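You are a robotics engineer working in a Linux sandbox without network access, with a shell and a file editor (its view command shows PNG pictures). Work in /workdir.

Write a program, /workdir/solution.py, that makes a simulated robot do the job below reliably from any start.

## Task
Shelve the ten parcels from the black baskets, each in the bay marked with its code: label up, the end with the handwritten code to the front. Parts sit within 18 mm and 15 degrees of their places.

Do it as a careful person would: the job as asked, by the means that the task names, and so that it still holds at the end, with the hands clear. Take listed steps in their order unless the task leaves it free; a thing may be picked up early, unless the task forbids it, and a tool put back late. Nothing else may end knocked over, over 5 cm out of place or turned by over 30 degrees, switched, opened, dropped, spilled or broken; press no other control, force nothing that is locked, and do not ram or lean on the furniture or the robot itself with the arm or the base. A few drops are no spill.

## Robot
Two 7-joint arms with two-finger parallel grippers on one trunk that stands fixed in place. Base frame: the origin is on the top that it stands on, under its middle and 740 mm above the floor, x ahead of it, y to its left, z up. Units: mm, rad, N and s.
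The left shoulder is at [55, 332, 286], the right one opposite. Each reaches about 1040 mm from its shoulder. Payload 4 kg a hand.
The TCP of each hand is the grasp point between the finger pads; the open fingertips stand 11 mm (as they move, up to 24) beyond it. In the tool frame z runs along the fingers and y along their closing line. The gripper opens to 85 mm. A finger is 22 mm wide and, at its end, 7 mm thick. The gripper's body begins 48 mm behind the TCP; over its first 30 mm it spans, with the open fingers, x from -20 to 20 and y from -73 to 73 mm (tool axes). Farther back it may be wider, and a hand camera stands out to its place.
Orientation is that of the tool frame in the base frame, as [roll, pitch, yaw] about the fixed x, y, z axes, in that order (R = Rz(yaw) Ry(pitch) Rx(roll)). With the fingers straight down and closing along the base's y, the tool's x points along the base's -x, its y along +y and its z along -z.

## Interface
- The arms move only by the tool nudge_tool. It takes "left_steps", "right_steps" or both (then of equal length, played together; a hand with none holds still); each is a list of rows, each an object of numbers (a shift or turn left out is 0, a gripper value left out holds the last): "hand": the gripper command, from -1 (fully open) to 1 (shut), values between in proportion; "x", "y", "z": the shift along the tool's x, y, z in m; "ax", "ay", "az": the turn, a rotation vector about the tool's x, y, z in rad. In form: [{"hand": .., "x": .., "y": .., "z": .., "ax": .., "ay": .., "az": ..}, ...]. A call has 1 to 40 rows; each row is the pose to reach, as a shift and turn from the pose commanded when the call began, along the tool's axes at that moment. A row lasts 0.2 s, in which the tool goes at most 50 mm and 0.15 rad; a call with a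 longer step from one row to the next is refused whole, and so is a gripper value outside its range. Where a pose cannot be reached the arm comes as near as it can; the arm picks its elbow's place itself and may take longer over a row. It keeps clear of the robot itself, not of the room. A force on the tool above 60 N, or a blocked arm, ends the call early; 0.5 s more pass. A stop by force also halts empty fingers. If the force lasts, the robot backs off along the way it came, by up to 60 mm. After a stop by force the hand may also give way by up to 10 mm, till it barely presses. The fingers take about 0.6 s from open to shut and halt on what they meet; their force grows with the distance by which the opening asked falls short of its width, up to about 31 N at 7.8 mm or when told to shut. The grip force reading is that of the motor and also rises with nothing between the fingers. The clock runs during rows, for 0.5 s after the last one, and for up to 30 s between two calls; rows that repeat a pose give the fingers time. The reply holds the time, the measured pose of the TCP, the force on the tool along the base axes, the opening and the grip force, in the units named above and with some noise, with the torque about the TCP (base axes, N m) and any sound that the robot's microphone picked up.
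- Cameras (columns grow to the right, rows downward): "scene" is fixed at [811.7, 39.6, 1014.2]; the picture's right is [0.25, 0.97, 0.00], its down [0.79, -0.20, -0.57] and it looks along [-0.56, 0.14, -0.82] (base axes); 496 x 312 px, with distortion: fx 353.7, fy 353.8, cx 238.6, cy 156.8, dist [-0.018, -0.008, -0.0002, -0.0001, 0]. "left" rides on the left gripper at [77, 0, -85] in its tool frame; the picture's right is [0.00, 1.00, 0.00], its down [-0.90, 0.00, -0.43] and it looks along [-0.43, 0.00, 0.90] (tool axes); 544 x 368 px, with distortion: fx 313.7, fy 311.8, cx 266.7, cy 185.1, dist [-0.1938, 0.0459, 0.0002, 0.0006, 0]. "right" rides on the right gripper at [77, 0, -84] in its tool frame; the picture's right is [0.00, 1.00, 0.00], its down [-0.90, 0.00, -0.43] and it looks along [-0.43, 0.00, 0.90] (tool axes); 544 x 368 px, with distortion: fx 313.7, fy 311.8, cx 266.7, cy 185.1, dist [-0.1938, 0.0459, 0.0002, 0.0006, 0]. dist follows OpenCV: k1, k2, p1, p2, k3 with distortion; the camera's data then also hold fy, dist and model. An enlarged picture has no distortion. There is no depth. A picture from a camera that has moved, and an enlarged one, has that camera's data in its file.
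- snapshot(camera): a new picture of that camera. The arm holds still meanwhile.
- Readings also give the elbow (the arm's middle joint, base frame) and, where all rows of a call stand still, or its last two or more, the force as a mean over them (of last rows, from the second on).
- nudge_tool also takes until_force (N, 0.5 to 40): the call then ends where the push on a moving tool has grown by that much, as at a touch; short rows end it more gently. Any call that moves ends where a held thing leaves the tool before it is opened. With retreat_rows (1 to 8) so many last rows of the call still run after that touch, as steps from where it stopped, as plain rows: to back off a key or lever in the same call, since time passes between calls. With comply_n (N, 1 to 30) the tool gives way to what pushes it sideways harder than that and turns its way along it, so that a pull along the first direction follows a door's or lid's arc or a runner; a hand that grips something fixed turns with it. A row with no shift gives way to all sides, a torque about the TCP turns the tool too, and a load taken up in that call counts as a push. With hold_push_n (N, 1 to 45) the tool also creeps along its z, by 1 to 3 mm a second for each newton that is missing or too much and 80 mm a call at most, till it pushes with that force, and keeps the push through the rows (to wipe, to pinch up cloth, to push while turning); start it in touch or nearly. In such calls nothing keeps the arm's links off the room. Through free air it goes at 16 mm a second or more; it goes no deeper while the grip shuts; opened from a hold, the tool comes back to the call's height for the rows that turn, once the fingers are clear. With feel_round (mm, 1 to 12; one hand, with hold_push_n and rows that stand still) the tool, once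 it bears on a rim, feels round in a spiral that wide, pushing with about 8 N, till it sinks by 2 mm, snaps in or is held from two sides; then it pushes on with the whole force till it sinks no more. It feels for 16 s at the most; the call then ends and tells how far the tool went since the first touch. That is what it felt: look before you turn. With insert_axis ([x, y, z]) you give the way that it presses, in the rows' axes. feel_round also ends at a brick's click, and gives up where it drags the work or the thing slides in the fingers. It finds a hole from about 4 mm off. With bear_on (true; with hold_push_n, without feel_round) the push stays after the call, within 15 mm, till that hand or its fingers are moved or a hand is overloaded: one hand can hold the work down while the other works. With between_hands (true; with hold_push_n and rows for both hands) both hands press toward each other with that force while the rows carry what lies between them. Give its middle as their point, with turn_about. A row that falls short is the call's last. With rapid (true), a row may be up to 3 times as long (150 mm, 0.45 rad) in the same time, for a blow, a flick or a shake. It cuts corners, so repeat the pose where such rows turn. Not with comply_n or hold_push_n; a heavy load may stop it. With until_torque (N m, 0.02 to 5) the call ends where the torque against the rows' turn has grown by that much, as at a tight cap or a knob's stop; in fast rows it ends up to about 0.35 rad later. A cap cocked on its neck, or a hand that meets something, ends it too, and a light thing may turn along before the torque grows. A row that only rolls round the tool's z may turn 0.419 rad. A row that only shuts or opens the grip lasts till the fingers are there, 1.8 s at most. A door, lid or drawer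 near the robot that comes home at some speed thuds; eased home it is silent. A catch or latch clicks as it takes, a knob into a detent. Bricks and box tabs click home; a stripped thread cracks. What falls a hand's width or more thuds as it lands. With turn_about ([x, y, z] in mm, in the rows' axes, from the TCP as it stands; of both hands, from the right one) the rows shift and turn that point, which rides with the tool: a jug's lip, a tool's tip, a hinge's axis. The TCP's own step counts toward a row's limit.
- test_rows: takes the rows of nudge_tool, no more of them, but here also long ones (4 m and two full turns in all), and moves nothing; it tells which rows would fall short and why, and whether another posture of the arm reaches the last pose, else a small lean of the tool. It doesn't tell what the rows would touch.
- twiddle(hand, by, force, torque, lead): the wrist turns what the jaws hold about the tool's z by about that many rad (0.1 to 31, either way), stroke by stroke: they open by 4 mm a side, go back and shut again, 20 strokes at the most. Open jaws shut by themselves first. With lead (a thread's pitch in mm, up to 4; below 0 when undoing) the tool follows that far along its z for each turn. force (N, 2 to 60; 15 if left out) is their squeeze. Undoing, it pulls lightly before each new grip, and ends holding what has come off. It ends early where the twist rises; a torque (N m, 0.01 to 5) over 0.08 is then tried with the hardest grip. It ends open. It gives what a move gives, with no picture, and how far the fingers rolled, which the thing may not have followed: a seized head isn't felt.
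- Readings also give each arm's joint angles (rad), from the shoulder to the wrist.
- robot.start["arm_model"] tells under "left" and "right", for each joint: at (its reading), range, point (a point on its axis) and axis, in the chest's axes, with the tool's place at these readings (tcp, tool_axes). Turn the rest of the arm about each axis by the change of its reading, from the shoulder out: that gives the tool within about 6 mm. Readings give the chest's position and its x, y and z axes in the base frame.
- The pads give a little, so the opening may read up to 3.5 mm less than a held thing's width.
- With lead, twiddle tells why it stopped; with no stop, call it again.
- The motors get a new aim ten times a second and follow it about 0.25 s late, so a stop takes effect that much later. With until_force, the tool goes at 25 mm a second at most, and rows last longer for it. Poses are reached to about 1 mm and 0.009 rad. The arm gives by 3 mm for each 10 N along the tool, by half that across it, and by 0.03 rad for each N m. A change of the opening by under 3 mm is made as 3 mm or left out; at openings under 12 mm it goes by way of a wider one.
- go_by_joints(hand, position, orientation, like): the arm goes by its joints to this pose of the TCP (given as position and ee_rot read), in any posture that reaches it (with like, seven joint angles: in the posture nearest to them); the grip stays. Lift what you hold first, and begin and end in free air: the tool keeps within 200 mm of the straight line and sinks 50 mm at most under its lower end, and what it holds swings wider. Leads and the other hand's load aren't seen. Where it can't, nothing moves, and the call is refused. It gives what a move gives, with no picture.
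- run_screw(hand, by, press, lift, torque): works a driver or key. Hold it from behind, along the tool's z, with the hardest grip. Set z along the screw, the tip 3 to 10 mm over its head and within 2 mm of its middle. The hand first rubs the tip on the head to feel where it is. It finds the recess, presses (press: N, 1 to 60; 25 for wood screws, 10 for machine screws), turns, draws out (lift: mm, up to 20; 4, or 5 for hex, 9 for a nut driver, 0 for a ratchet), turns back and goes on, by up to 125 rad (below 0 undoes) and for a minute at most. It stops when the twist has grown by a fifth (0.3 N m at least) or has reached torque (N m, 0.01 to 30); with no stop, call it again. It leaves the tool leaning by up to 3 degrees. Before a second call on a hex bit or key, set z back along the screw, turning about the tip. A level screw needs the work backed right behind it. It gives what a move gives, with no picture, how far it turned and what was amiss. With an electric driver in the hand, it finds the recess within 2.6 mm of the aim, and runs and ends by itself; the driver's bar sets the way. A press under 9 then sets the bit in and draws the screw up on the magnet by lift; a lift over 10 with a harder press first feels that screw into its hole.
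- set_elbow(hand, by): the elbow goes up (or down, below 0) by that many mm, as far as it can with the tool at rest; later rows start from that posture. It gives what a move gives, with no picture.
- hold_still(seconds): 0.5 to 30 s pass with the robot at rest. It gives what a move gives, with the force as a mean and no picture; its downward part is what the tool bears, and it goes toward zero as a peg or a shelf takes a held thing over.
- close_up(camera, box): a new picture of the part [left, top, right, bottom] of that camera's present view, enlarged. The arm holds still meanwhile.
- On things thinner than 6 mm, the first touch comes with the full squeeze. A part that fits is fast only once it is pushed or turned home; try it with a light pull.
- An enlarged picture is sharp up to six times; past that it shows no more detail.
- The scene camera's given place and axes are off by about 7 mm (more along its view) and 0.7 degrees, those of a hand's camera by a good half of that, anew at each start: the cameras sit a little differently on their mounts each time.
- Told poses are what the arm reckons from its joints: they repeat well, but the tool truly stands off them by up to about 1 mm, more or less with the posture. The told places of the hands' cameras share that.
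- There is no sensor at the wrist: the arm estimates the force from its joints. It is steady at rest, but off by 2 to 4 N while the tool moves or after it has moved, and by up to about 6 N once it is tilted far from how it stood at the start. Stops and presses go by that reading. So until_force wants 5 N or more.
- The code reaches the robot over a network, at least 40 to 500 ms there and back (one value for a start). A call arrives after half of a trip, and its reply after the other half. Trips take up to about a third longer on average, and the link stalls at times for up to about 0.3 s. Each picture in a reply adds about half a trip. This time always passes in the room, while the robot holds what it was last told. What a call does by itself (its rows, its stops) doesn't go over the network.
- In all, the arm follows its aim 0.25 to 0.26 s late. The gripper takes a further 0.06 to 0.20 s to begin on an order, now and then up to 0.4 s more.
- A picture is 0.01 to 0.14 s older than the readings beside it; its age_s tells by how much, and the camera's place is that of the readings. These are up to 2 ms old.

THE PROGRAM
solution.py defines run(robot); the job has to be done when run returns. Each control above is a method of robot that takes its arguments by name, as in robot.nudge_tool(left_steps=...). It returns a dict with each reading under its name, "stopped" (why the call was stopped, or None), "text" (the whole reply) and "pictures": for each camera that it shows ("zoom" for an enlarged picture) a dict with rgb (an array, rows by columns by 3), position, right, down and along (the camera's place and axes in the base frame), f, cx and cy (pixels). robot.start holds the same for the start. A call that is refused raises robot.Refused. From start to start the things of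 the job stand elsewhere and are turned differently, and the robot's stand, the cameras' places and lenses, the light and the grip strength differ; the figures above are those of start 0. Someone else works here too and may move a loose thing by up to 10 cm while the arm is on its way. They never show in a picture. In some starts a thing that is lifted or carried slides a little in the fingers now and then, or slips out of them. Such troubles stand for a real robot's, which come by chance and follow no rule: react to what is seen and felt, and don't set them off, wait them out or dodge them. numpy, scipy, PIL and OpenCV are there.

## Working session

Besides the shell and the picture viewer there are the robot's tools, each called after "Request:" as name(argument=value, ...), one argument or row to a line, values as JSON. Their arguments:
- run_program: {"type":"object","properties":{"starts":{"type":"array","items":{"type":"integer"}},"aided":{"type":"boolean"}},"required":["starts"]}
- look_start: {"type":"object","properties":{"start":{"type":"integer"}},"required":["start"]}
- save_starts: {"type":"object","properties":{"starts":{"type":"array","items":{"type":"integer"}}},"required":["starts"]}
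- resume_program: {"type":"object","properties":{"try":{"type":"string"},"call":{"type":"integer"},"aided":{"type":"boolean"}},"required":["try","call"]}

Start 0 reads:
t: 0.0
left_position: [69.5, 679.6, 370.6]
left_ee_rot: [-3.141, 0.0, -3.142]
left_ft_force: [0.0, 0.0, 0.0]
left_wrist_torque: [0.0, 0.0, 0.0]
left_finger_gap: 85.2
left_finger_force: 0.0
left_joint angles: [-1.107, 0.082, 0.489, 1.578, -0.038, 1.492, -1.543]
left_elbow: [71.0, 366.1, 705.0]
right_position: [459.6, 10.7, 360.3]
right_ee_rot: [-3.14, -0.002, 3.141]
right_ft_force: [0.0, 0.0, 0.0]
right_wrist_torque: [0.0, 0.0, 0.0]
right_finger_gap: 85.2
right_finger_force: 0.0
right_joint angles: [0.702, 0.529, -0.003, 0.977, 0.002, 1.639, 2.438]
right_elbow: [225.0, -197.1, 649.0]
chest position: [0.0, 0.1, 285.9]
chest axes: [[1.0, 0.0, 0.0], [0.0, 1.0, 0.0], [0.0, 0.0, 1.0]]
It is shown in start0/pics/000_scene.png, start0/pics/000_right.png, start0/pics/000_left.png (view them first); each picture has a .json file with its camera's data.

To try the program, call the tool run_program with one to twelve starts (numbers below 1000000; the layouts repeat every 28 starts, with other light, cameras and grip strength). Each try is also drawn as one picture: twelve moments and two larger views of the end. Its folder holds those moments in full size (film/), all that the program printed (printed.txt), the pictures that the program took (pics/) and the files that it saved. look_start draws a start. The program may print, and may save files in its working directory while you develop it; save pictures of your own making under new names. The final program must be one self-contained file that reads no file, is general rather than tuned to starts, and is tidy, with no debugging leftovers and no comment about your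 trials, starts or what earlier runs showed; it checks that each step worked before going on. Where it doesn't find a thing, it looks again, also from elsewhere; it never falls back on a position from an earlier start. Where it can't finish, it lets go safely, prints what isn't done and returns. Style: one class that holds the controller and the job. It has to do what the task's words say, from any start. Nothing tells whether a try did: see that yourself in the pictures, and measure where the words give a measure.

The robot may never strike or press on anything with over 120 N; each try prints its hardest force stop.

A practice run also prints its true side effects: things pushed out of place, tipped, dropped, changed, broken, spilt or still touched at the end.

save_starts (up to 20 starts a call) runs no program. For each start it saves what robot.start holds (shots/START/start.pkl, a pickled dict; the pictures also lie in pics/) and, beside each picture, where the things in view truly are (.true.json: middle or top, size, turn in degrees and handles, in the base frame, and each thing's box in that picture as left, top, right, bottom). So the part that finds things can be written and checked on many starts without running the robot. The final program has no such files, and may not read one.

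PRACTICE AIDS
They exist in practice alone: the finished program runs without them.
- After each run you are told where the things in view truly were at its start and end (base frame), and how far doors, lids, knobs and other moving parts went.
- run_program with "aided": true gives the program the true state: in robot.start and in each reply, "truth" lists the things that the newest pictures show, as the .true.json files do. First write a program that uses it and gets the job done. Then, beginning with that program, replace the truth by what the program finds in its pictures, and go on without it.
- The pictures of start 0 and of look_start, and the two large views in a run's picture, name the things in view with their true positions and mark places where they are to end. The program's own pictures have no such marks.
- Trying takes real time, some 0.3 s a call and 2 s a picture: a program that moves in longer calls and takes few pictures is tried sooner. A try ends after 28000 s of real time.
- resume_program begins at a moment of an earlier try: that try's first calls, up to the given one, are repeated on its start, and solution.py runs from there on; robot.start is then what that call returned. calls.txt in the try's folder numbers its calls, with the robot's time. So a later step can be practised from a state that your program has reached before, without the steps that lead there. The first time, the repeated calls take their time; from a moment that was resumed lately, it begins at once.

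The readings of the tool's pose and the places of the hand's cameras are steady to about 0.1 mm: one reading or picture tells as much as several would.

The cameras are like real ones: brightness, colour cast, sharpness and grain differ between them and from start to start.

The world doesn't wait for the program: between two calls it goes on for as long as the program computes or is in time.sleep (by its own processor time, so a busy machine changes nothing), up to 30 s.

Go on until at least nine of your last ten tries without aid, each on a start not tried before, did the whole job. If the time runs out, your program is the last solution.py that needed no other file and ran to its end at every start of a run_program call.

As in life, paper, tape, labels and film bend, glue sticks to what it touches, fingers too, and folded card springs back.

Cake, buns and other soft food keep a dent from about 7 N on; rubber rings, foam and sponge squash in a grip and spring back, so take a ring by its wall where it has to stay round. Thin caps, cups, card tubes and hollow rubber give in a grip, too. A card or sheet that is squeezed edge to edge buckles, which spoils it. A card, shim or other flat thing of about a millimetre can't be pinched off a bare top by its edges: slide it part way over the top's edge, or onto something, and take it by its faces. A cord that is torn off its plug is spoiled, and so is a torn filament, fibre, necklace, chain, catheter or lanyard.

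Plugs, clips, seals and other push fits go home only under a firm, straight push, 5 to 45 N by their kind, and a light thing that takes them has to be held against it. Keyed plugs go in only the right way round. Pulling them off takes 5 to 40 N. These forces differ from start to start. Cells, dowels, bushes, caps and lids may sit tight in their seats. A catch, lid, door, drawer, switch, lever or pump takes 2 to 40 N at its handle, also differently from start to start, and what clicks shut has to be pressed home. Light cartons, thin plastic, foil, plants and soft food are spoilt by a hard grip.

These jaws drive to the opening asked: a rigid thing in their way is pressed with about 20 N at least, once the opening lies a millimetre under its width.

```bash
cd /workdir; ls -laR . | head -50; cat start0/pics/*.json; nproc; python3 -c "import cv2, scipy, numpy; print(cv2.__version__, scipy.__version__, numpy.__version__)"; pip list 2>/dev/null
```

```text
.:
total 16
drwxr-xr-x  4 agent agent 4096 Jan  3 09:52 .
drwxr-xr-x 22 root  root  4096 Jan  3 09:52 ..
drwxr-xr-x  2 agent agent 4096 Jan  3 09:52 pics
drwxr-xr-x  3 agent agent 4096 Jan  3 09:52 start0

./pics:
total 8
drwxr-xr-x 2 agent agent 4096 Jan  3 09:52 .
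drwxr-xr-x 4 agent agent 4096 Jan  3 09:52 ..

./start0:
total 12
drwxr-xr-x 3 agent agent 4096 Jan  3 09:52 .
drwxr-xr-x 4 agent agent 4096 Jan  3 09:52 ..
drwxr-xr-x 2 agent agent 4096 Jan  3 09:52 pics

./start0/pics:
total 728
drwxr-xr-x 2 agent agent   4096 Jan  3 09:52 .
drwxr-xr-x 3 agent agent   4096 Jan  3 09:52 ..
-rw-r--r-- 1 agent agent    269 Jan  1  1970 000_left.json
-rw-r--r-- 1 agent agent 253304 Jan  1  1970 000_left.png
-rw-r--r-- 1 agent agent    267 Jan  1  1970 000_right.json
-rw-r--r-- 1 agent agent 238780 Jan  1  1970 000_right.png
-rw-r--r-- 1 agent agent    273 Jan  1  1970 000_scene.json
-rw-r--r-- 1 agent agent 225711 Jan  1  1970 000_scene.png
{"position": [-6.8, 679.8, 455.8], "right": [0.0012, 1.0, 0.0002], "down": [0.9023, -0.0011, 0.4312], "along": [0.4312, -0.0003, -0.9023], "f": 313.7, "cx": 266.7, "cy": 185.1, "fy": 311.8, "dist": [-0.1938, 0.0459, 0.0002, 0.0006, 0], "model": "radial", "age_s": 0.03}{"position": [384.0, 10.1, 444.7], "right": [0.0007, 1.0, -0.0015], "down": [0.9028, -0.0001, 0.43], "along": [0.43, -0.0016, -0.9028], "f": 313.7, "cx": 266.7, "cy": 185.1, "fy": 311.8, "dist": [-0.1938, 0.0459, 0.0002, 0.0006, 0], "model": "radial", "age_s": 0.031}{"position": [811.7, 39.6, 1014.2], "right": [0.2462, 0.9692, 0.0], "down": [0.7933, -0.2015, -0.5745], "along": [-0.5568, 0.1414, -0.8185], "f": 353.7, "cx": 238.6, "cy": 156.8, "fy": 353.8, "dist": [-0.018, -0.008, -0.0002, -0.0001, 0], "model": "radial", "age_s": 0.105}2
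4.12.0 1.16.1 2.3.5
```

View /workdir/start0/pics/000_scene.png

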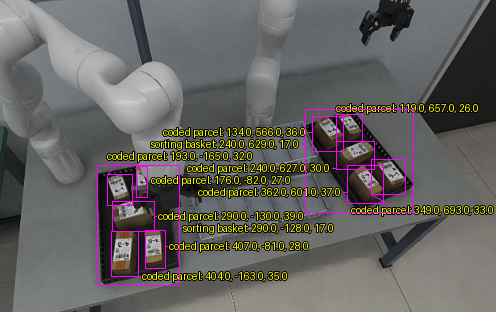

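View /workdir/start0/pics/000_right.png

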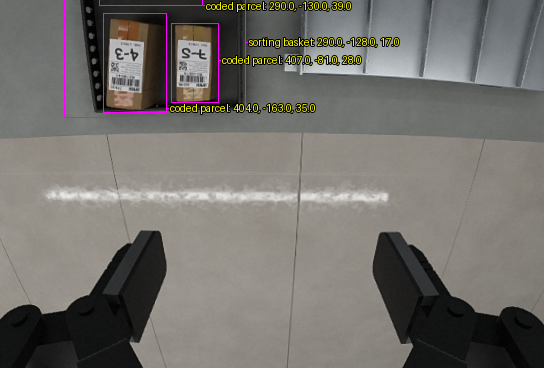

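View /workdir/start0/pics/000_left.png

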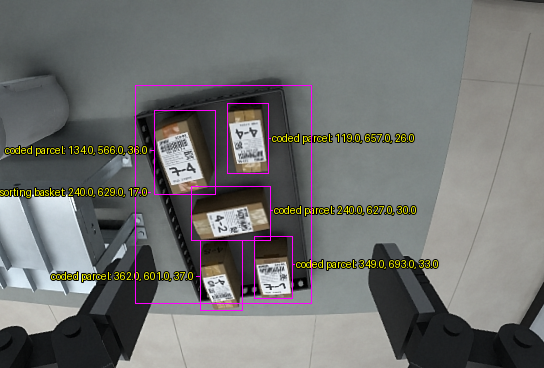

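Request:
save_starts(
  starts=[0,1,2,3,4,5,6,7,8,9,10,11,12,13],
)

```text
shots/0: start.pkl, pics/000_scene.true.json, pics/000_right.true.json, pics/000_left.true.json
shots/1: start.pkl, pics/000_scene.true.json, pics/000_right.true.json, pics/000_left.true.json
shots/2: start.pkl, pics/000_scene.true.json, pics/000_right.true.json, pics/000_left.true.json
shots/3: start.pkl, pics/000_scene.true.json, pics/000_right.true.json, pics/000_left.true.json
shots/4: start.pkl, pics/000_scene.true.json, pics/000_right.true.json, pics/000_left.true.json
shots/5: start.pkl, pics/000_scene.true.json, pics/000_right.true.json, pics/000_left.true.json
shots/6: start.pkl, pics/000_scene.true.json, pics/000_right.true.json, pics/000_left.true.json
shots/7: start.pkl, pics/000_scene.true.json, pics/000_right.true.json, pics/000_left.true.json
shots/8: start.pkl, pics/000_scene.true.json, pics/000_right.true.json, pics/000_left.true.json
shots/9: start.pkl, pics/000_scene.true.json, pics/000_right.true.json, pics/000_left.true.json
shots/10: start.pkl, pics/000_scene.true.json, pics/000_right.true.json, pics/000_left.true.json
shots/11: start.pkl, pics/000_scene.true.json, pics/000_right.true.json, pics/000_left.true.json
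shots/12: start.pkl, pics/000_scene.true.json, pics/000_right.true.json, pics/000_left.true.json
shots/13: start.pkl, pics/000_scene.true.json, pics/000_right.true.json, pics/000_left.true.json
```

Request:
look_start(
  start=1,
)

```text
t: 0.0
left_position: [166.4, 662.0, 323.5]
left_ee_rot: [-3.14, 0.0, -3.14]
left_ft_force: [0.0, 0.0, 0.0]
left_wrist_torque: [0.0, 0.0, 0.0]
left_finger_gap: 85.2
left_finger_force: 0.0
left_joint angles: [-0.976, 0.098, 0.323, 1.707, -0.031, 1.344, -1.84]
left_elbow: [79.1, 369.2, 703.9]
right_position: [374.9, 32.5, 284.4]
right_ee_rot: [-3.142, 0.0, -3.141]
right_ft_force: [0.0, 0.0, 0.0]
right_wrist_torque: [0.0, 0.0, 0.0]
right_finger_gap: 85.2
right_finger_force: 0.2
right_joint angles: [0.88, 0.428, 0.04, 1.382, -0.016, 1.332, 2.302]
right_elbow: [176.0, -199.0, 669.0]
chest position: [-0.2, -0.0, 285.7]
chest axes: [[1.0, 0.0, 0.0], [0.0, 1.0, 0.0], [0.0, 0.0, 1.0]]
pictures: runs/002_start1/pics/000_scene.png, runs/002_start1/pics/000_right.png, runs/002_start1/pics/000_left.png
```

```bash
cd /workdir; ls shots/0 shots/0/pics; cat shots/0/pics/*.true.json; python3 -c "
import pickle
s=pickle.load(open('shots/0/start.pkl','rb'))
for k,v in s.items():
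    if k=='pictures':
        for c,p in v.items(): print(c,{a:(b if a!='rgb' else b.shape) for a,b in p.items()})
    else: print(k,':',v)
"
```

```text
shots/0:
pics
start.pkl

shots/0/pics:
000_left.json
000_left.png
000_left.true.json
000_right.json
000_right.png
000_right.true.json
000_scene.json
000_scene.png
000_scene.true.json
{"time_s": 0.0, "things": [{"name": "coded parcel", "centre": [404.0, -163.0, 35.0], "size": [50.0, 110.0, 62.0], "yaw": -101.0, "tilt": 0, "foot_top_z": [4.0, 66.0]}, {"name": "coded parcel", "centre": [407.0, -81.0, 28.0], "size": [46.0, 95.0, 48.0], "yaw": -93.0, "tilt": 0, "foot_top_z": [4.0, 52.0]}, {"name": "coded parcel", "centre": [290.0, -130.0, 39.0], "size": [54.0, 105.0, 70.0], "yaw": -177.0, "tilt": 0, "foot_top_z": [4.0, 74.0]}, {"name": "coded parcel", "centre": [193.0, -165.0, 32.0], "size": [48.0, 88.0, 56.0], "yaw": 101.0, "tilt": 0, "foot_top_z": [4.0, 60.0]}, {"name": "coded parcel", "centre": [176.0, -82.0, 27.0], "size": [52.0, 108.0, 45.0], "yaw": 88.0, "tilt": 0, "foot_top_z": [4.0, 49.0]}, {"name": "coded parcel", "centre": [362.0, 601.0, 37.0], "size": [45.0, 100.0, 66.0], "yaw": -79.0, "tilt": 0, "foot_top_z": [4.0, 70.0], "box": [200, 240, 242, 310]}, {"name": "coded parcel", "centre": [349.0, 693.0, 33.0], "size": [55.0, 92.0, 58.0], "yaw": 95.0, "tilt": 0, "foot_top_z": [4.0, 62.0], "box": [254, 236, 292, 298]}, {"name": "coded parcel", "centre": [240.0, 627.0, 30.0], "size": [49.0, 112.0, 52.0], "yaw": 12.0, "tilt": 0, "foot_top_z": [4.0, 56.0], "box": [191, 186, 270, 240]}, {"name": "coded parcel", "centre": [134.0, 566.0, 36.0], "size": [53.0, 98.0, 64.0], "yaw": 102.0, "tilt": 0, "foot_top_z": [4.0, 68.0], "box": [154, 110, 215, 194]}, {"name": "coded parcel", "centre": [119.0, 657.0, 26.0], "size": [47.0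, 90.0, 43.0], "yaw": -85.0, "tilt": 0, "foot_top_z": [4.0, 47.0], "box": [227, 103, 268, 173]}, {"name": "sorting basket", "centre": [240.0, 629.0, 17.0], "size": [210.0, 356.0, 34.0], "yaw": 99.0, "tilt": 0, "foot_top_z": [0.0, 34.0], "box": [135, 85, 311, 303]}, {"name": "sorting basket", "centre": [290.0, -128.0, 17.0], "size": [210.0, 356.0, 34.0], "yaw": 90.0, "tilt": 0, "foot_top_z": [0.0, 34.0]}]}{"time_s": 0.0, "things": [{"name": "coded parcel", "centre": [404.0, -163.0, 35.0], "size": [50.0, 110.0, 62.0], "yaw": -101.0, "tilt": 0, "foot_top_z": [4.0, 66.0], "box": [103, 13, 166, 112]}, {"name": "coded parcel", "centre": [407.0, -81.0, 28.0], "size": [46.0, 95.0, 48.0], "yaw": -93.0, "tilt": 0, "foot_top_z": [4.0, 52.0], "box": [171, 23, 218, 102]}, {"name": "coded parcel", "centre": [290.0, -130.0, 39.0], "size": [54.0, 105.0, 70.0], "yaw": -177.0, "tilt": 0, "foot_top_z": [4.0, 74.0], "box": [99, -27, 202, 5]}, {"name": "coded parcel", "centre": [193.0, -165.0, 32.0], "size": [48.0, 88.0, 56.0], "yaw": 101.0, "tilt": 0, "foot_top_z": [4.0, 60.0]}, {"name": "coded parcel", "centre": [176.0, -82.0, 27.0], "size": [52.0, 108.0, 45.0], "yaw": 88.0, "tilt": 0, "foot_top_z": [4.0, 49.0]}, {"name": "coded parcel", "centre": [362.0, 601.0, 37.0], "size": [45.0, 100.0, 66.0], "yaw": -79.0, "tilt": 0, "foot_top_z": [4.0, 70.0]}, {"name": "coded parcel", "centre": [349.0, 693.0, 33.0], "size": [55.0, 92.0, 58.0], "yaw": 95.0, "tilt": 0, "foot_top_z": [4.0, 62.0]}, {"name": "coded parcel", "centre": [240.0, 627.0, 30.0], "size": [49.0, 112.0, 52.0], "yaw": 12.0, "tilt": 0, "foot_top_z": [4.0, 56.0]}, {"name": "coded parcel", "centre": [134.0, 566.0, 36.0], "size": [53.0, 98.0, 64.0], "yaw": 102.0, "tilt": 0, "foot_top_z": [4.0, 68.0]}, {"name": "coded parcel", "centre":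 [119.0, 657.0, 26.0], "size": [47.0, 90.0, 43.0], "yaw": -85.0, "tilt": 0, "foot_top_z": [4.0, 47.0]}, {"name": "sorting basket", "centre": [240.0, 629.0, 17.0], "size": [210.0, 356.0, 34.0], "yaw": 99.0, "tilt": 0, "foot_top_z": [0.0, 34.0]}, {"name": "sorting basket", "centre": [290.0, -128.0, 17.0], "size": [210.0, 356.0, 34.0], "yaw": 90.0, "tilt": 0, "foot_top_z": [0.0, 34.0], "box": [64, -29, 245, 117]}]}{"time_s": 0.0, "things": [{"name": "coded parcel", "centre": [404.0, -163.0, 35.0], "size": [50.0, 110.0, 62.0], "yaw": -101.0, "tilt": 0, "foot_top_z": [4.0, 66.0], "box": [111, 231, 138, 276]}, {"name": "coded parcel", "centre": [407.0, -81.0, 28.0], "size": [46.0, 95.0, 48.0], "yaw": -93.0, "tilt": 0, "foot_top_z": [4.0, 52.0], "box": [145, 230, 165, 268]}, {"name": "coded parcel", "centre": [290.0, -130.0, 39.0], "size": [54.0, 105.0, 70.0], "yaw": -177.0, "tilt": 0, "foot_top_z": [4.0, 74.0], "box": [112, 201, 154, 231]}, {"name": "coded parcel", "centre": [193.0, -165.0, 32.0], "size": [48.0, 88.0, 56.0], "yaw": 101.0, "tilt": 0, "foot_top_z": [4.0, 60.0], "box": [107, 174, 132, 205]}, {"name": "coded parcel", "centre": [176.0, -82.0, 27.0], "size": [52.0, 108.0, 45.0], "yaw": 88.0, "tilt": 0, "foot_top_z": [4.0, 49.0], "box": [136, 166, 147, 197]}, {"name": "coded parcel", "centre": [362.0, 601.0, 37.0], "size": [45.0, 100.0, 66.0], "yaw": -79.0, "tilt": 0, "foot_top_z": [4.0, 70.0], "box": [347, 165, 383, 203]}, {"name": "coded parcel", "centre": [349.0, 693.0, 33.0], "size": [55.0, 92.0, 58.0], "yaw": 95.0, "tilt": 0, "foot_top_z": [4.0, 62.0], "box": [371, 159, 405, 194]}, {"name": "coded parcel", "centre": [240.0, 627.0, 30.0], "size": [49.0, 112.0, 52.0], "yaw": 12.0, "tilt": 0, "foot_top_z": [4.0, 56.0], "box": [336, 141, 374, 169]}, {"name": "coded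 parcel", "centre": [134.0, 566.0, 36.0], "size": [53.0, 98.0, 64.0], "yaw": 102.0, "tilt": 0, "foot_top_z": [4.0, 68.0], "box": [312, 116, 343, 151]}, {"name": "coded parcel", "centre": [119.0, 657.0, 26.0], "size": [47.0, 90.0, 43.0], "yaw": -85.0, "tilt": 0, "foot_top_z": [4.0, 47.0], "box": [336, 114, 362, 141]}, {"name": "sorting basket", "centre": [240.0, 629.0, 17.0], "size": [210.0, 356.0, 34.0], "yaw": 99.0, "tilt": 0, "foot_top_z": [0.0, 34.0], "box": [305, 109, 413, 212]}, {"name": "sorting basket", "centre": [290.0, -128.0, 17.0], "size": [210.0, 356.0, 34.0], "yaw": 90.0, "tilt": 0, "foot_top_z": [0.0, 34.0], "box": [97, 165, 179, 285]}]}stopped : None
text : t: 0.0
left_position: [69.5, 679.6, 370.6]
left_ee_rot: [-3.141, 0.0, -3.142]
left_ft_force: [0.0, 0.0, 0.0]
left_wrist_torque: [0.0, 0.0, 0.0]
left_finger_gap: 85.2
left_finger_force: 0.0
left_joint angles: [-1.107, 0.082, 0.489, 1.578, -0.038, 1.492, -1.543]
left_elbow: [71.0, 366.1, 705.0]
right_position: [459.6, 10.7, 360.3]
right_ee_rot: [-3.14, -0.002, 3.141]
right_ft_force: [0.0, 0.0, 0.0]
right_wrist_torque: [0.0, 0.0, 0.0]
right_finger_gap: 85.2
right_finger_force: 0.0
right_joint angles: [0.702, 0.529, -0.003, 0.977, 0.002, 1.639, 2.438]
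right_elbow: [225.0, -197.1, 649.0]
chest position: [0.0, 0.1, 285.9]
chest axes: [[1.0, 0.0, 0.0], [0.0, 1.0, 0.0], [0.0, 0.0, 1.0]]
t : 0.0
left_position : [69.5, 679.6, 370.6]
left_ee_rot : [-3.141, 0.0, -3.142]
left_ft_force : [0.0, 0.0, 0.0]
left_wrist_torque : [0.0, 0.0, 0.0]
left_finger_gap : 85.2
left_finger_force : 0.0
left_joint angles : [-1.107, 0.082, 0.489, 1.578, -0.038, 1.492, -1.543]
left_elbow : [71.0, 366.1, 705.0]
right_position : [459.6, 10.7, 360.3]
right_ee_rot : [-3.14, -0.002, 3.141]
right_ft_force : [0.0, 0.0, 0.0]
right_wrist_torque : [0.0, 0.0, 0.0]
right_finger_gap : 85.2
right_finger_force : 0.0
right_joint angles : [0.702, 0.529, -0.003, 0.977, 0.002, 1.639, 2.438]
right_elbow : [225.0, -197.1, 649.0]
chest position : [0.0, 0.1, 285.9]
chest axes : [[1.0, 0.0, 0.0], [0.0, 1.0, 0.0], [0.0, 0.0, 1.0]]
scene {'position': array([ 811.7,   39.6, 1014.2]), 'right': array([0.2462, 0.9692, 0.    ]), 'down': array([ 0.7933, -0.2015, -0.5745]), 'along': array([-0.5568,  0.1414, -0.8185]), 'f': 353.7, 'cx': 238.6, 'cy': 156.8, 'fy': 353.8, 'dist': array([-0.018 , -0.008 , -0.0002, -0.0001,  0.    ]), 'model': 'radial', 'age_s': 0.105, 'rgb': (312, 496, 3)}
right {'position': array([384. ,  10.1, 444.7]), 'right': array([ 7.0e-04,  1.0e+00, -1.5e-03]), 'down': array([ 9.028e-01, -1.000e-04,  4.300e-01]), 'along': array([ 0.43  , -0.0016, -0.9028]), 'f': 313.7, 'cx': 266.7, 'cy': 185.1, 'fy': 311.8, 'dist': array([-0.1938,  0.0459,  0.0002,  0.0006,  0.    ]), 'model': 'radial', 'age_s': 0.031, 'rgb': (368, 544, 3)}
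left {'position': array([ -6.8, 679.8, 455.8]), 'right': array([1.2e-03, 1.0e+00, 2.0e-04]), 'down': array([ 0.9023, -0.0011,  0.4312]), 'along': array([ 4.312e-01, -3.000e-04, -9.023e-01]), 'f': 313.7, 'cx': 266.7, 'cy': 185.1, 'fy': 311.8, 'dist': array([-0.1938,  0.0459,  0.0002,  0.0006,  0.    ]), 'model': 'radial', 'age_s': 0.03, 'rgb': (368, 544, 3)}
arm_model : {'left': {'at': [-1.10654, 0.08151, 0.48922, 1.57743, -0.03857, 1.49173, -1.54357], 'range': [[-3.05433, 3.05433], [-2.19911, 2.19911], [-3.05433, 3.05433], [0.03491, 2.53073], [-3.05433, 3.05433], [-2.04204, 2.04204], [-3.05433, 3.05433]], 'point': [[60.0, 330.0, -128.3], [55.2, 332.4, 0.0], [57.2, 350.6, 209.7], [71.2, 366.1, 419.2], [72.0, 573.9, 402.5], [69.4, 679.5, 394.2], [69.6, 679.6, 226.8]], 'axis': [[0.0, 0.0, -1.0], [-0.8942, 0.4477, 0.0], [0.0365, 0.0729, 0.9967], [-0.999, -0.0236, 0.0383], [-0.0266, 0.9966, -0.0785], [-0.9996, -0.0266, -0.0001], [0.0001, 0.0004, -1.0]], 'slides': [False, False, False, False, False, False, False], 'tcp': [69.6, 679.6, 84.7], 'tool_axes': [[-1.0, 0.0006, -0.0001], [0.0006, 1.0, 0.0004], [0.0001, 0.0004, -1.0]]}, 'right': {'at': [0.70127, 0.52814, -0.00349, 0.97721, 0.00175, 1.63817, 2.43735], 'range': [[-3.05433, 3.05433], [-2.19911, 2.19911], [-3.05433, 3.05433], [0.03491, 2.53073], [-3.05433, 3.05433], [-2.04204, 2.04204], [-3.05433, 3.05433]], 'point': [[60.0, -330.0, -128.3], [63.5, -334.1, 0.0], [148.6, -270.6, 181.8], [225.4, -197.3, 363.5], [379.8, -57.8, 377.2], [460.2, 10.8, 384.1], [459.9, 10.7, 216.6]], 'axis': [[0.0, 0.0, 1.0], [-0.6453, 0.764, 0.0], [-0.3849, -0.3251, -0.8638], [-0.6476, 0.762, 0.0018], [-0.7605, -0.6461, -0.0655], [-0.6475, 0.7621, 0.0], [0.0014, 0.0012, 1.0]], 'slides': [False, False, False, False, False, False, False], 'tcp': [459.7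, 10.5, 74.6], 'tool_axes': [[-1.0, 0.0, 0.0014], [0.0, 1.0, -0.0012], [-0.0014, -0.0012, -1.0]]}}
```

View /workdir/runs/002_start1/pics/000_scene.png

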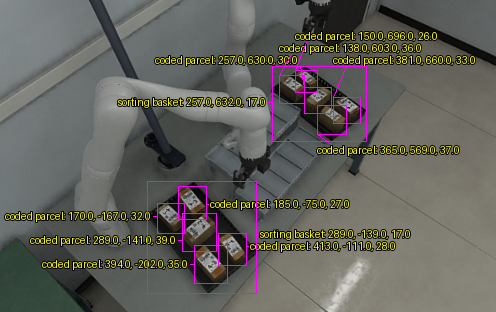

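```bash
cd /workdir; mkdir -p tmp; cat > tmp/m.py <<'E'
import pickle,cv2,numpy as np
ims=[]
for i in range(12):
    s=pickle.load(open(f'shots/{i}/start.pkl','rb'))
    ims.append(s['pictures']['scene']['rgb'][:,:,::-1].copy())
    p=s['pictures']
    print(i,p['scene']['position'],p['scene']['rgb'].shape,p['scene']['f'],p['left']['rgb'].shape,p['left']['f'],p['left']['dist'],p['right']['f'],s['left_position'],s['right_position'],s['chest position'])
ims=[cv2.resize(i,(496,312)) for i in ims]
cv2.imwrite('tmp/m.png',np.vstack([np.hstack(ims[i*3:i*3+3]) for i in range(4)]))
E
python3 tmp/m.py
```

```text
0 [ 811.7   39.6 1014.2] (312, 496, 3) 353.7 (368, 544, 3) 313.7 [-0.1938  0.0459  0.0002  0.0006  0.    ] 313.7 [69.5, 679.6, 370.6] [459.6, 10.7, 360.3] [0.0, 0.1, 285.9]
1 [ 752.7 -462.  1322.9] (312, 496, 3) 399.0 (368, 544, 3) 313.7 [-0.1938  0.0459  0.0002  0.0006  0.    ] 313.7 [166.4, 662.0, 323.5] [374.9, 32.5, 284.4] [-0.2, -0.0, 285.7]
2 [ 390.9 -885.2 1014.6] (312, 496, 3) 263.8 (368, 544, 3) 313.7 [-0.1938  0.0459  0.0002  0.0006  0.    ] 313.7 [540.2, -59.0, 284.5] [61.8, -676.7, 389.9] [0.0, 0.1, 285.9]
3 [785.3  91.7 992.3] (312, 496, 3) 379.5 (368, 544, 3) 313.7 [-0.1938  0.0459  0.0002  0.0006  0.    ] 313.7 [458.5, -37.8, 374.0] [169.4, -662.7, 338.0] [0.0, 0.0, 285.8]
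4 [ 946.4 -350.4 1200.6] (312, 496, 3) 421.1 (368, 544, 3) 313.7 [-0.1938  0.0459  0.0002  0.0006  0.    ] 313.7 [62.1, 677.0, 329.7] [372.8, 50.5, 284.5] [0.1, -0.1, 285.8]
5 [ 950.4 -512.2  931.4] (312, 496, 3) 409.9 (368, 544, 3) 313.7 [-0.1938  0.0459  0.0002  0.0006  0.    ] 313.7 [543.0, -22.2, 317.3] [62.2, -676.4, 341.0] [0.1, -0.1, 285.6]
6 [ 761.7 -312.2  894.6] (312, 496, 3) 392.4 (368, 544, 3) 313.7 [-0.1938  0.0459  0.0002  0.0006  0.    ] 313.7 [377.6, 500.3, 392.4] [376.9, 3.5, 284.3] [0.1, 0.1, 285.8]
7 [ 958.6 -399.3  900.2] (312, 496, 3) 383.2 (368, 544, 3) 313.7 [-0.1938  0.0459  0.0002  0.0006  0.    ] 313.7 [457.3, -45.4, 390.1] [169.5, -662.8, 310.5] [-0.1, -0.0, 285.9]
8 [1192.4   59.9 1115.9] (312, 496, 3) 421.1 (368, 544, 3) 313.7 [-0.1938  0.0459  0.0002  0.0006  0.    ] 313.7 [167.6, 662.6, 379.9] [374.2, 39.4, 284.5] [-0.1, 0.1, 285.9]
9 [1004.7 -325.5  871.4] (312, 496, 3) 350.0 (368, 544, 3) 313.7 [-0.1938  0.0459  0.0002  0.0006  0.    ] 313.7 [458.2, -40.5, 365.8] [164.4, -659.0, 371.2] [-0.1, 0.2, 285.8]
10 [ 962.6 -415.8  880.4] (312, 496, 3) 367.7 (368, 544, 3) 313.7 [-0.1938  0.0459  0.0002  0.0006  0.    ] 313.7 [369.2, -71.6, 358.5] [62.0, -675.4, 378.7] [-0.1, -0.0, 285.8]
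11 [ 492.6  747.4 1032. ] (312, 496, 3) 298.4 (368, 544, 3) 313.7 [-0.1938  0.0459  0.0002  0.0006  0.    ] 313.7 [167.3, 662.6, 403.2] [459.5, 5.7, 360.1] [-0.1, 0.1, 285.8]
```

View /workdir/tmp/m.png

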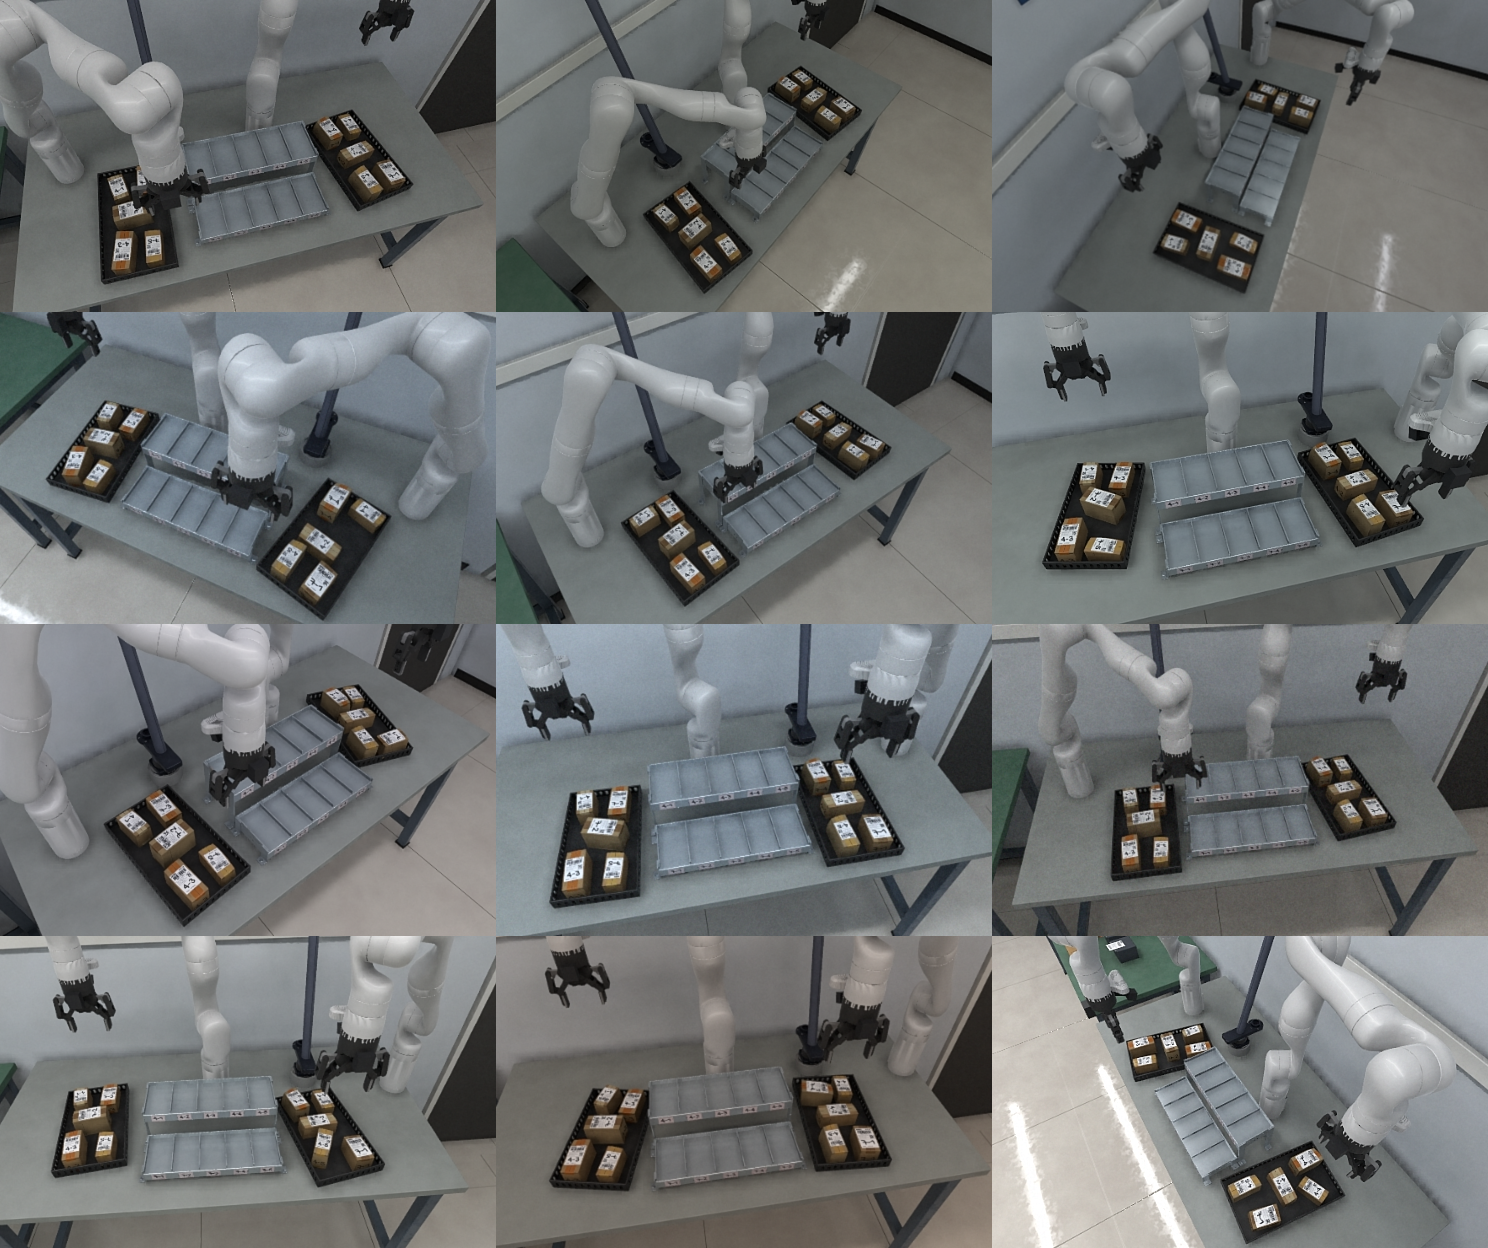

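Request:
save_starts(
  starts=[14,15,16,17,18,19,20,21,22,23,24,25,26,27],
)

```text
shots/14: start.pkl, pics/000_scene.true.json, pics/000_right.true.json, pics/000_left.true.json
shots/15: start.pkl, pics/000_scene.true.json, pics/000_right.true.json, pics/000_left.true.json
shots/16: start.pkl, pics/000_scene.true.json, pics/000_right.true.json, pics/000_left.true.json
shots/17: start.pkl, pics/000_scene.true.json, pics/000_right.true.json, pics/000_left.true.json
shots/18: start.pkl, pics/000_scene.true.json, pics/000_right.true.json, pics/000_left.true.json
shots/19: start.pkl, pics/000_scene.true.json, pics/000_right.true.json, pics/000_left.true.json
shots/20: start.pkl, pics/000_scene.true.json, pics/000_right.true.json, pics/000_left.true.json
shots/21: start.pkl, pics/000_scene.true.json, pics/000_right.true.json, pics/000_left.true.json
shots/22: start.pkl, pics/000_scene.true.json, pics/000_right.true.json, pics/000_left.true.json
shots/23: start.pkl, pics/000_scene.true.json, pics/000_right.true.json, pics/000_left.true.json
shots/24: start.pkl, pics/000_scene.true.json, pics/000_right.true.json, pics/000_left.true.json
shots/25: start.pkl, pics/000_scene.true.json, pics/000_right.true.json, pics/000_left.true.json
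shots/26: start.pkl, pics/000_scene.true.json, pics/000_right.true.json, pics/000_left.true.json
shots/27: start.pkl, pics/000_scene.true.json, pics/000_right.true.json, pics/000_left.true.json
```

```bash
cd /workdir; cat > solution.py <<'E'
import numpy as np, pickle
def run(robot):
    print(robot.start.get('truth'))
    r=robot.close_up(camera='scene',box=[135,90,335,230])
    print(r['text'])
    print({k:(v if k!='rgb' else v.shape) for k,v in r['pictures']['zoom'].items()})
    r=robot.close_up(camera='scene',box=[150,155,250,215])
    print({k:(v if k!='rgb' else v.shape) for k,v in r['pictures']['zoom'].items()})
    r=robot.close_up(camera='scene',box=[270,120,410,250])
    print({k:(v if k!='rgb' else v.shape) for k,v in r['pictures']['zoom'].items()})
    r=robot.close_up(camera='left',box=[100,0,300,130])
    print({k:(v if k!='rgb' else v.shape) for k,v in r['pictures']['zoom'].items()})
    r=robot.close_up(camera='left',box=[0,0,544,368])
    print({k:(v if k!='rgb' else v.shape) for k,v in r['pictures']['zoom'].items()})
    r=robot.nudge_tool(left_steps=[{'z':-0.02}])
    print(r['text'], r['pictures'].keys())
    print(r.get('truth'))
E
```

```text
(no output)
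```

Request:
run_program(
  starts=[9],
  aided=true,
)

```text
start 9: the program ran to its end; ended at 1 s after 6 calls; force stops 0; side effects: none; picture: runs/004_start9/film.png
truly, at the start (base frame, mm): coded parcel middle [315.0, -768.0, 35.0], turned 100.0 degrees; coded parcel middle [305.0, -675.0, 28.0], turned -85.0 degrees; coded parcel middle [196.0, -741.0, 39.0], turned -169.0 degrees; coded parcel middle [90.0, -801.0, 32.0], turned -78.0 degrees; coded parcel middle [76.0, -709.0, 27.0], turned 96.0 degrees; coded parcel middle [365.0, -21.0, 37.0], turned 67.0 degrees; coded parcel middle [387.0, 80.0, 33.0], turned 98.0 degrees; coded parcel middle [266.0, -11.0, 30.0], turned -172.0 degrees; coded parcel middle [172.0, -66.0, 36.0], turned 108.0 degrees; coded parcel middle [158.0, 34.0, 26.0], turned -82.0 degrees; sorting basket middle [195.0, -739.0, 17.0], turned 98.0 degrees; sorting basket middle [281.0, 11.0, 17.0], turned 102.0 degrees
truly, at the end (base frame, mm): coded parcel middle [315.0, -768.0, 35.0], turned 100.0 degrees; coded parcel middle [305.0, -675.0, 28.0], turned -85.0 degrees; coded parcel middle [196.0, -741.0, 39.0], turned -169.0 degrees; coded parcel middle [90.0, -801.0, 32.0], turned -78.0 degrees; coded parcel middle [76.0, -709.0, 27.0], turned 96.0 degrees; coded parcel middle [365.0, -21.0, 37.0], turned 67.0 degrees; coded parcel middle [387.0, 80.0, 33.0], turned 98.0 degrees; coded parcel middle [266.0, -11.0, 30.0], turned -172.0 degrees; coded parcel middle [172.0, -66.0, 36.0], turned 108.0 degrees; coded parcel middle [158.0, 34.0, 26.0], turned -82.0 degrees; sorting basket middle [195.0, -739.0, 17.0], turned 98.0 degrees; sorting basket middle [281.0, 11.0, 17.0], turned 102.0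 degrees
8, 'cy': 186.9, 'age_s': 0.04, 'rgb': (371, 544, 3)}
t: 1.1
left_position: [457.9, -41.3, 386.0]
left_ee_rot: [3.142, 0.0, -3.142]
left_ft_force: [0.1, 0.6, 0.5]
left_wrist_torque: [0.11, 0.08, 0.14]
left_finger_gap: 85.3
left_finger_force: 0.1
left_joint angles: [0.794, 0.592, 0.113, 0.785, -0.065, 1.768, 2.428]
left_elbow: [228.9, 166.0, 633.8]
right_position: [164.4, -658.9, 371.2]
right_ee_rot: [-3.14, 0.003, -3.14]
right_ft_force: [-0.3, 0.1, 0.1]
right_wrist_torque: [-0.03, -0.04, -0.01]
right_finger_gap: 85.3
right_finger_force: 0.1
right_joint angles: [-1.225, 0.072, 0.049, 1.578, -0.005, 1.489, -1.866]
right_elbow: [64.9, -360.9, 705.0]
left joints allow a turn about the tool's z of: [0.698, -5.934]
chest position: [-0.1, 0.2, 285.8]
chest axes: [[1.0, 0.0, 0.0], [0.0, 1.0, 0.0], [0.0, 0.0, 1.0]] dict_keys([])
[{'name': 'coded parcel', 'centre': [315.0, -768.0, 35.0], 'size': [50.0, 110.0, 62.0], 'yaw': 100.0, 'tilt': 0, 'foot_top_z': [4.0, 66.0]}, {'name': 'coded parcel', 'centre': [305.0, -675.0, 28.0], 'size': [46.0, 95.0, 48.0], 'yaw': -85.0, 'tilt': 0, 'foot_top_z': [4.0, 52.0]}, {'name': 'coded parcel', 'centre': [196.0, -741.0, 39.0], 'size': [54.0, 105.0, 70.0], 'yaw': -169.0, 'tilt': 0, 'foot_top_z': [4.0, 74.0]}, {'name': 'coded parcel', 'centre': [90.0, -801.0, 32.0], 'size': [48.0, 88.0, 56.0], 'yaw': -78.0, 'tilt': 0, 'foot_top_z': [4.0, 60.0]}, {'name': 'coded parcel', 'centre': [76.0, -709.0, 27.0], 'size': [52.0, 108.0, 45.0], 'yaw': 96.0, 'tilt': 0, 'foot_top_z': [4.0, 49.0]}, {'name': 'coded parcel', 'centre': [365.0, -21.0, 37.0], 'size': [45.0, 100.0, 66.0], 'yaw': 67.0, 'tilt': 0, 'foot_top_z': [4.0, 70.0]}, {'name': 'coded parcel', 'centre': [387.0, 80.0, 33.0], 'size': [55.0, 92.0, 58.0], 'yaw': 98.0, 'tilt': 0, 'foot_top_z': [4.0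, 62.0]}, {'name': 'coded parcel', 'centre': [266.0, -11.0, 30.0], 'size': [49.0, 112.0, 52.0], 'yaw': -172.0, 'tilt': 0, 'foot_top_z': [4.0, 56.0]}, {'name': 'coded parcel', 'centre': [172.0, -66.0, 36.0], 'size': [53.0, 98.0, 64.0], 'yaw': 108.0, 'tilt': 0, 'foot_top_z': [4.0, 68.0]}, {'name': 'coded parcel', 'centre': [158.0, 34.0, 26.0], 'size': [47.0, 90.0, 43.0], 'yaw': -82.0, 'tilt': 0, 'foot_top_z': [4.0, 47.0]}, {'name': 'sorting basket', 'centre': [195.0, -739.0, 17.0], 'size': [210.0, 356.0, 34.0], 'yaw': 98.0, 'tilt': 0, 'foot_top_z': [0.0, 34.0]}, {'name': 'sorting basket', 'centre': [281.0, 11.0, 17.0], 'size': [210.0, 356.0, 34.0], 'yaw': 102.0, 'tilt': 0, 'foot_top_z': [0.0, 34.0]}]
```

```bash
cd /workdir; ls -R runs/004_start9; head -c 3500 runs/004_start9/printed.txt | tail -c 2000; cat runs/004_start9/calls.txt; grep -v "coded" runs/004_start9/printed.txt | grep "'position'"
```

```text
runs/004_start9:
calls.txt
film
film.png
pics
printed.txt
solution.py

runs/004_start9/film:
00_0s.png
01_0s.png
02_0s.png
03_0s.png
04_0s.png
05_0s.png
06_1s.png
07_1s.png
08_1s.png
09_1s.png
10_1s.png
11_1s.png

runs/004_start9/pics:
000_left.json
000_left.png
000_right.json
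000_right.png
000_scene.json
000_scene.png
001_zoom.json
001_zoom.png
002_zoom.json
002_zoom.png
003_zoom.json
003_zoom.png
004_zoom.json
004_zoom.png
005_zoom.json
005_zoom.png
'foot_top_z': [0.0, 34.0]}, {'name': 'sorting basket', 'centre': [281.0, 11.0, 17.0], 'size': [210.0, 356.0, 34.0], 'yaw': 102.0, 'tilt': 0, 'foot_top_z': [0.0, 34.0]}]
2.22 times; it has an f, cx and cy of its own
{'position': array([1004.7, -325.5,  871.4]), 'right': array([0.0697, 0.9976, 0.    ]), 'down': array([ 0.6653, -0.0465, -0.7451]), 'along': array([-0.7433,  0.052 , -0.6669]), 'f': 777.4, 'cx': 255.8, 'cy': 148.5, 'age_s': 0.046, 'rgb': (312, 496, 3)}
{'position': array([1004.7, -325.5,  871.4]), 'right': array([0.0697, 0.9976, 0.    ]), 'down': array([ 0.6653, -0.0465, -0.7451]), 'along': array([-0.7433,  0.052 , -0.6669]), 'f': 1733.5, 'cx': 439.4, 'cy': 15.7, 'age_s': 0.039, 'rgb': (312, 496, 3)}
{'position': array([1004.7, -325.5,  871.4]), 'right': array([0.0697, 0.9976, 0.    ]), 'down': array([ 0.6653, -0.0465, -0.7451]), 'along': array([-0.7433,  0.052 , -0.6669]), 'f': 834.2, 'cx': 4.8, 'cy': 87.9, 'age_s': 0.042, 'rgb': (312, 496, 3)}
{'position': array([381.6, -40.4, 451.4]), 'right': array([ 1.e-04,  1.e+00, -1.e-03]), 'down': array([9.019e-01, 4.000e-04, 4.319e-01]), 'along': array([ 4.319e-01, -9.000e-04, -9.019e-01]), 'f': 734.1, 'cx': 454.7, 'cy': 501.9, 'age_s': 0.047, 'rgb': (371, 544, 3)}
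{'position': array([381.6, -40.4, 451.4]), 'right': array([-0.   ,  1.   , -0.001]), 'down': array([9.019e-01, 4.000e-04, 4.318e-01]), 'along': array([ 4.318e-01, -9.000e-04, -9.019e-01]), 'f': 251.8, 'cx': 266.8, 'cy': 186.9, 'age_s': 0.04, 'rgb': (371, 544, 3)}
t: 1.1
left_position: [457.9, -41.3, 386.0]
left_ee_rot: [3.142, 0.0, -3.142]
left_ft_force: [0.1, 0.6, 0.5]
left_wrist_torque: [0.11, 0.08, 0.14]
left_finger_gap: 85.3
left_finger_force: 0.1
left_joint angles: [0.794, 0.592, 0.113, 0.785, -0.065, 1.768, 2.428]
left_elbow: [228.9, 166.0, 633.8]
right_position: [164.4, -658.9, 371.2]
right_ee_rot: [-3.14, 0.003, -3.14]
right_ft_force: [-0.3, 0.1, 0.1]
right_wrist_torque: [-0.03, -0.04, -0.01]
right_finger_gap: 85.3
right_finger_force: 0.1
righ1 0.1 s close_up
2 0.1 s close_up
3 0.2 s close_up
4 0.3 s close_up
5 0.3 s close_up
6 1.1 s nudge_tool
{'position': array([1004.7, -325.5,  871.4]), 'right': array([0.0697, 0.9976, 0.    ]), 'down': array([ 0.6653, -0.0465, -0.7451]), 'along': array([-0.7433,  0.052 , -0.6669]), 'f': 777.4, 'cx': 255.8, 'cy': 148.5, 'age_s': 0.046, 'rgb': (312, 496, 3)}
{'position': array([1004.7, -325.5,  871.4]), 'right': array([0.0697, 0.9976, 0.    ]), 'down': array([ 0.6653, -0.0465, -0.7451]), 'along': array([-0.7433,  0.052 , -0.6669]), 'f': 1733.5, 'cx': 439.4, 'cy': 15.7, 'age_s': 0.039, 'rgb': (312, 496, 3)}
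{'position': array([1004.7, -325.5,  871.4]), 'right': array([0.0697, 0.9976, 0.    ]), 'down': array([ 0.6653, -0.0465, -0.7451]), 'along': array([-0.7433,  0.052 , -0.6669]), 'f': 834.2, 'cx': 4.8, 'cy': 87.9, 'age_s': 0.042, 'rgb': (312, 496, 3)}
{'position': array([381.6, -40.4, 451.4]), 'right': array([ 1.e-04,  1.e+00, -1.e-03]), 'down': array([9.019e-01, 4.000e-04, 4.319e-01]), 'along': array([ 4.319e-01, -9.000e-04, -9.019e-01]), 'f': 734.1, 'cx': 454.7, 'cy': 501.9, 'age_s': 0.047, 'rgb': (371, 544, 3)}
{'position': array([381.6, -40.4, 451.4]), 'right': array([-0.   ,  1.   , -0.001]), 'down': array([9.019e-01, 4.000e-04, 4.318e-01]), 'along': array([ 4.318e-01, -9.000e-04, -9.019e-01]), 'f': 251.8, 'cx': 266.8, 'cy': 186.9, 'age_s': 0.04, 'rgb': (371, 544, 3)}
```

View /workdir/runs/004_start9/film.png

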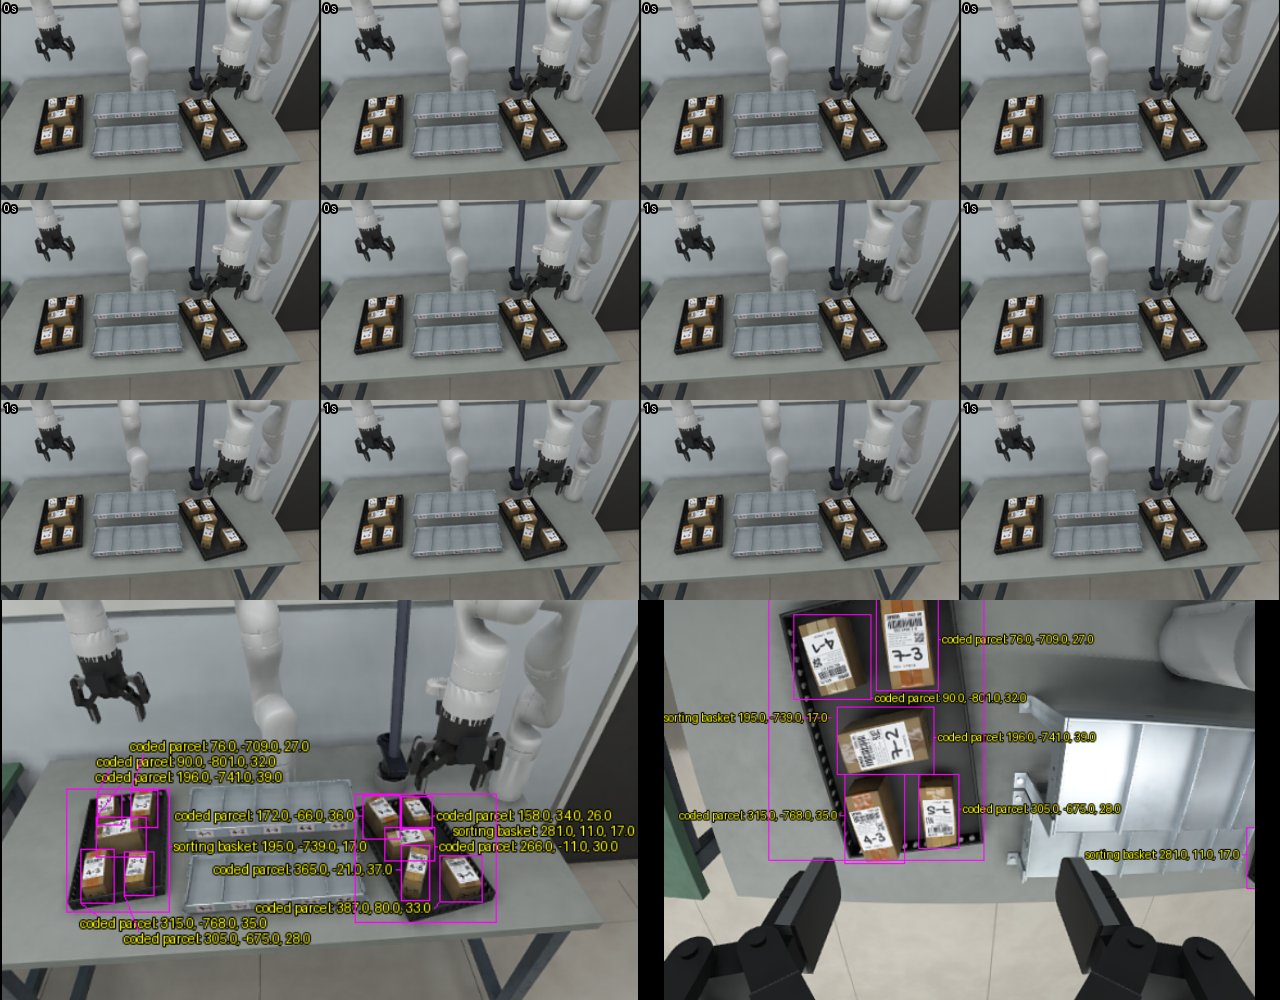

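```bash
cd /workdir; cat > tmp/mont.py <<'E'
import sys,cv2,numpy as np
def mont(files,out,cols=2,scale=1.0):
    ims=[cv2.imread(f) if isinstance(f,str) else f for f in files]
    ims=[cv2.resize(i,None,fx=scale,fy=scale,interpolation=cv2.INTER_CUBIC if scale>1 else cv2.INTER_AREA) for i in ims]
    H=max(i.shape[0] for i in ims);W=max(i.shape[1] for i in ims)
    rows=(len(ims)+cols-1)//cols
    M=np.zeros((rows*H,cols*W,3),np.uint8)
    for k,i in enumerate(ims):
        if i.ndim==2: i=cv2.cvtColor(i,cv2.COLOR_GRAY2BGR)
        r,c=divmod(k,cols);M[r*H:r*H+i.shape[0],c*W:c*W+i.shape[1]]=i
    cv2.imwrite(out,M)
if __name__=='__main__':
    mont(sys.argv[4:],sys.argv[1],int(sys.argv[2]),float(sys.argv[3]))
E
python3 tmp/mont.py tmp/m.png 2 1.4 runs/004_start9/pics/00[1-4]_zoom.png
```

```text
(no output)
```

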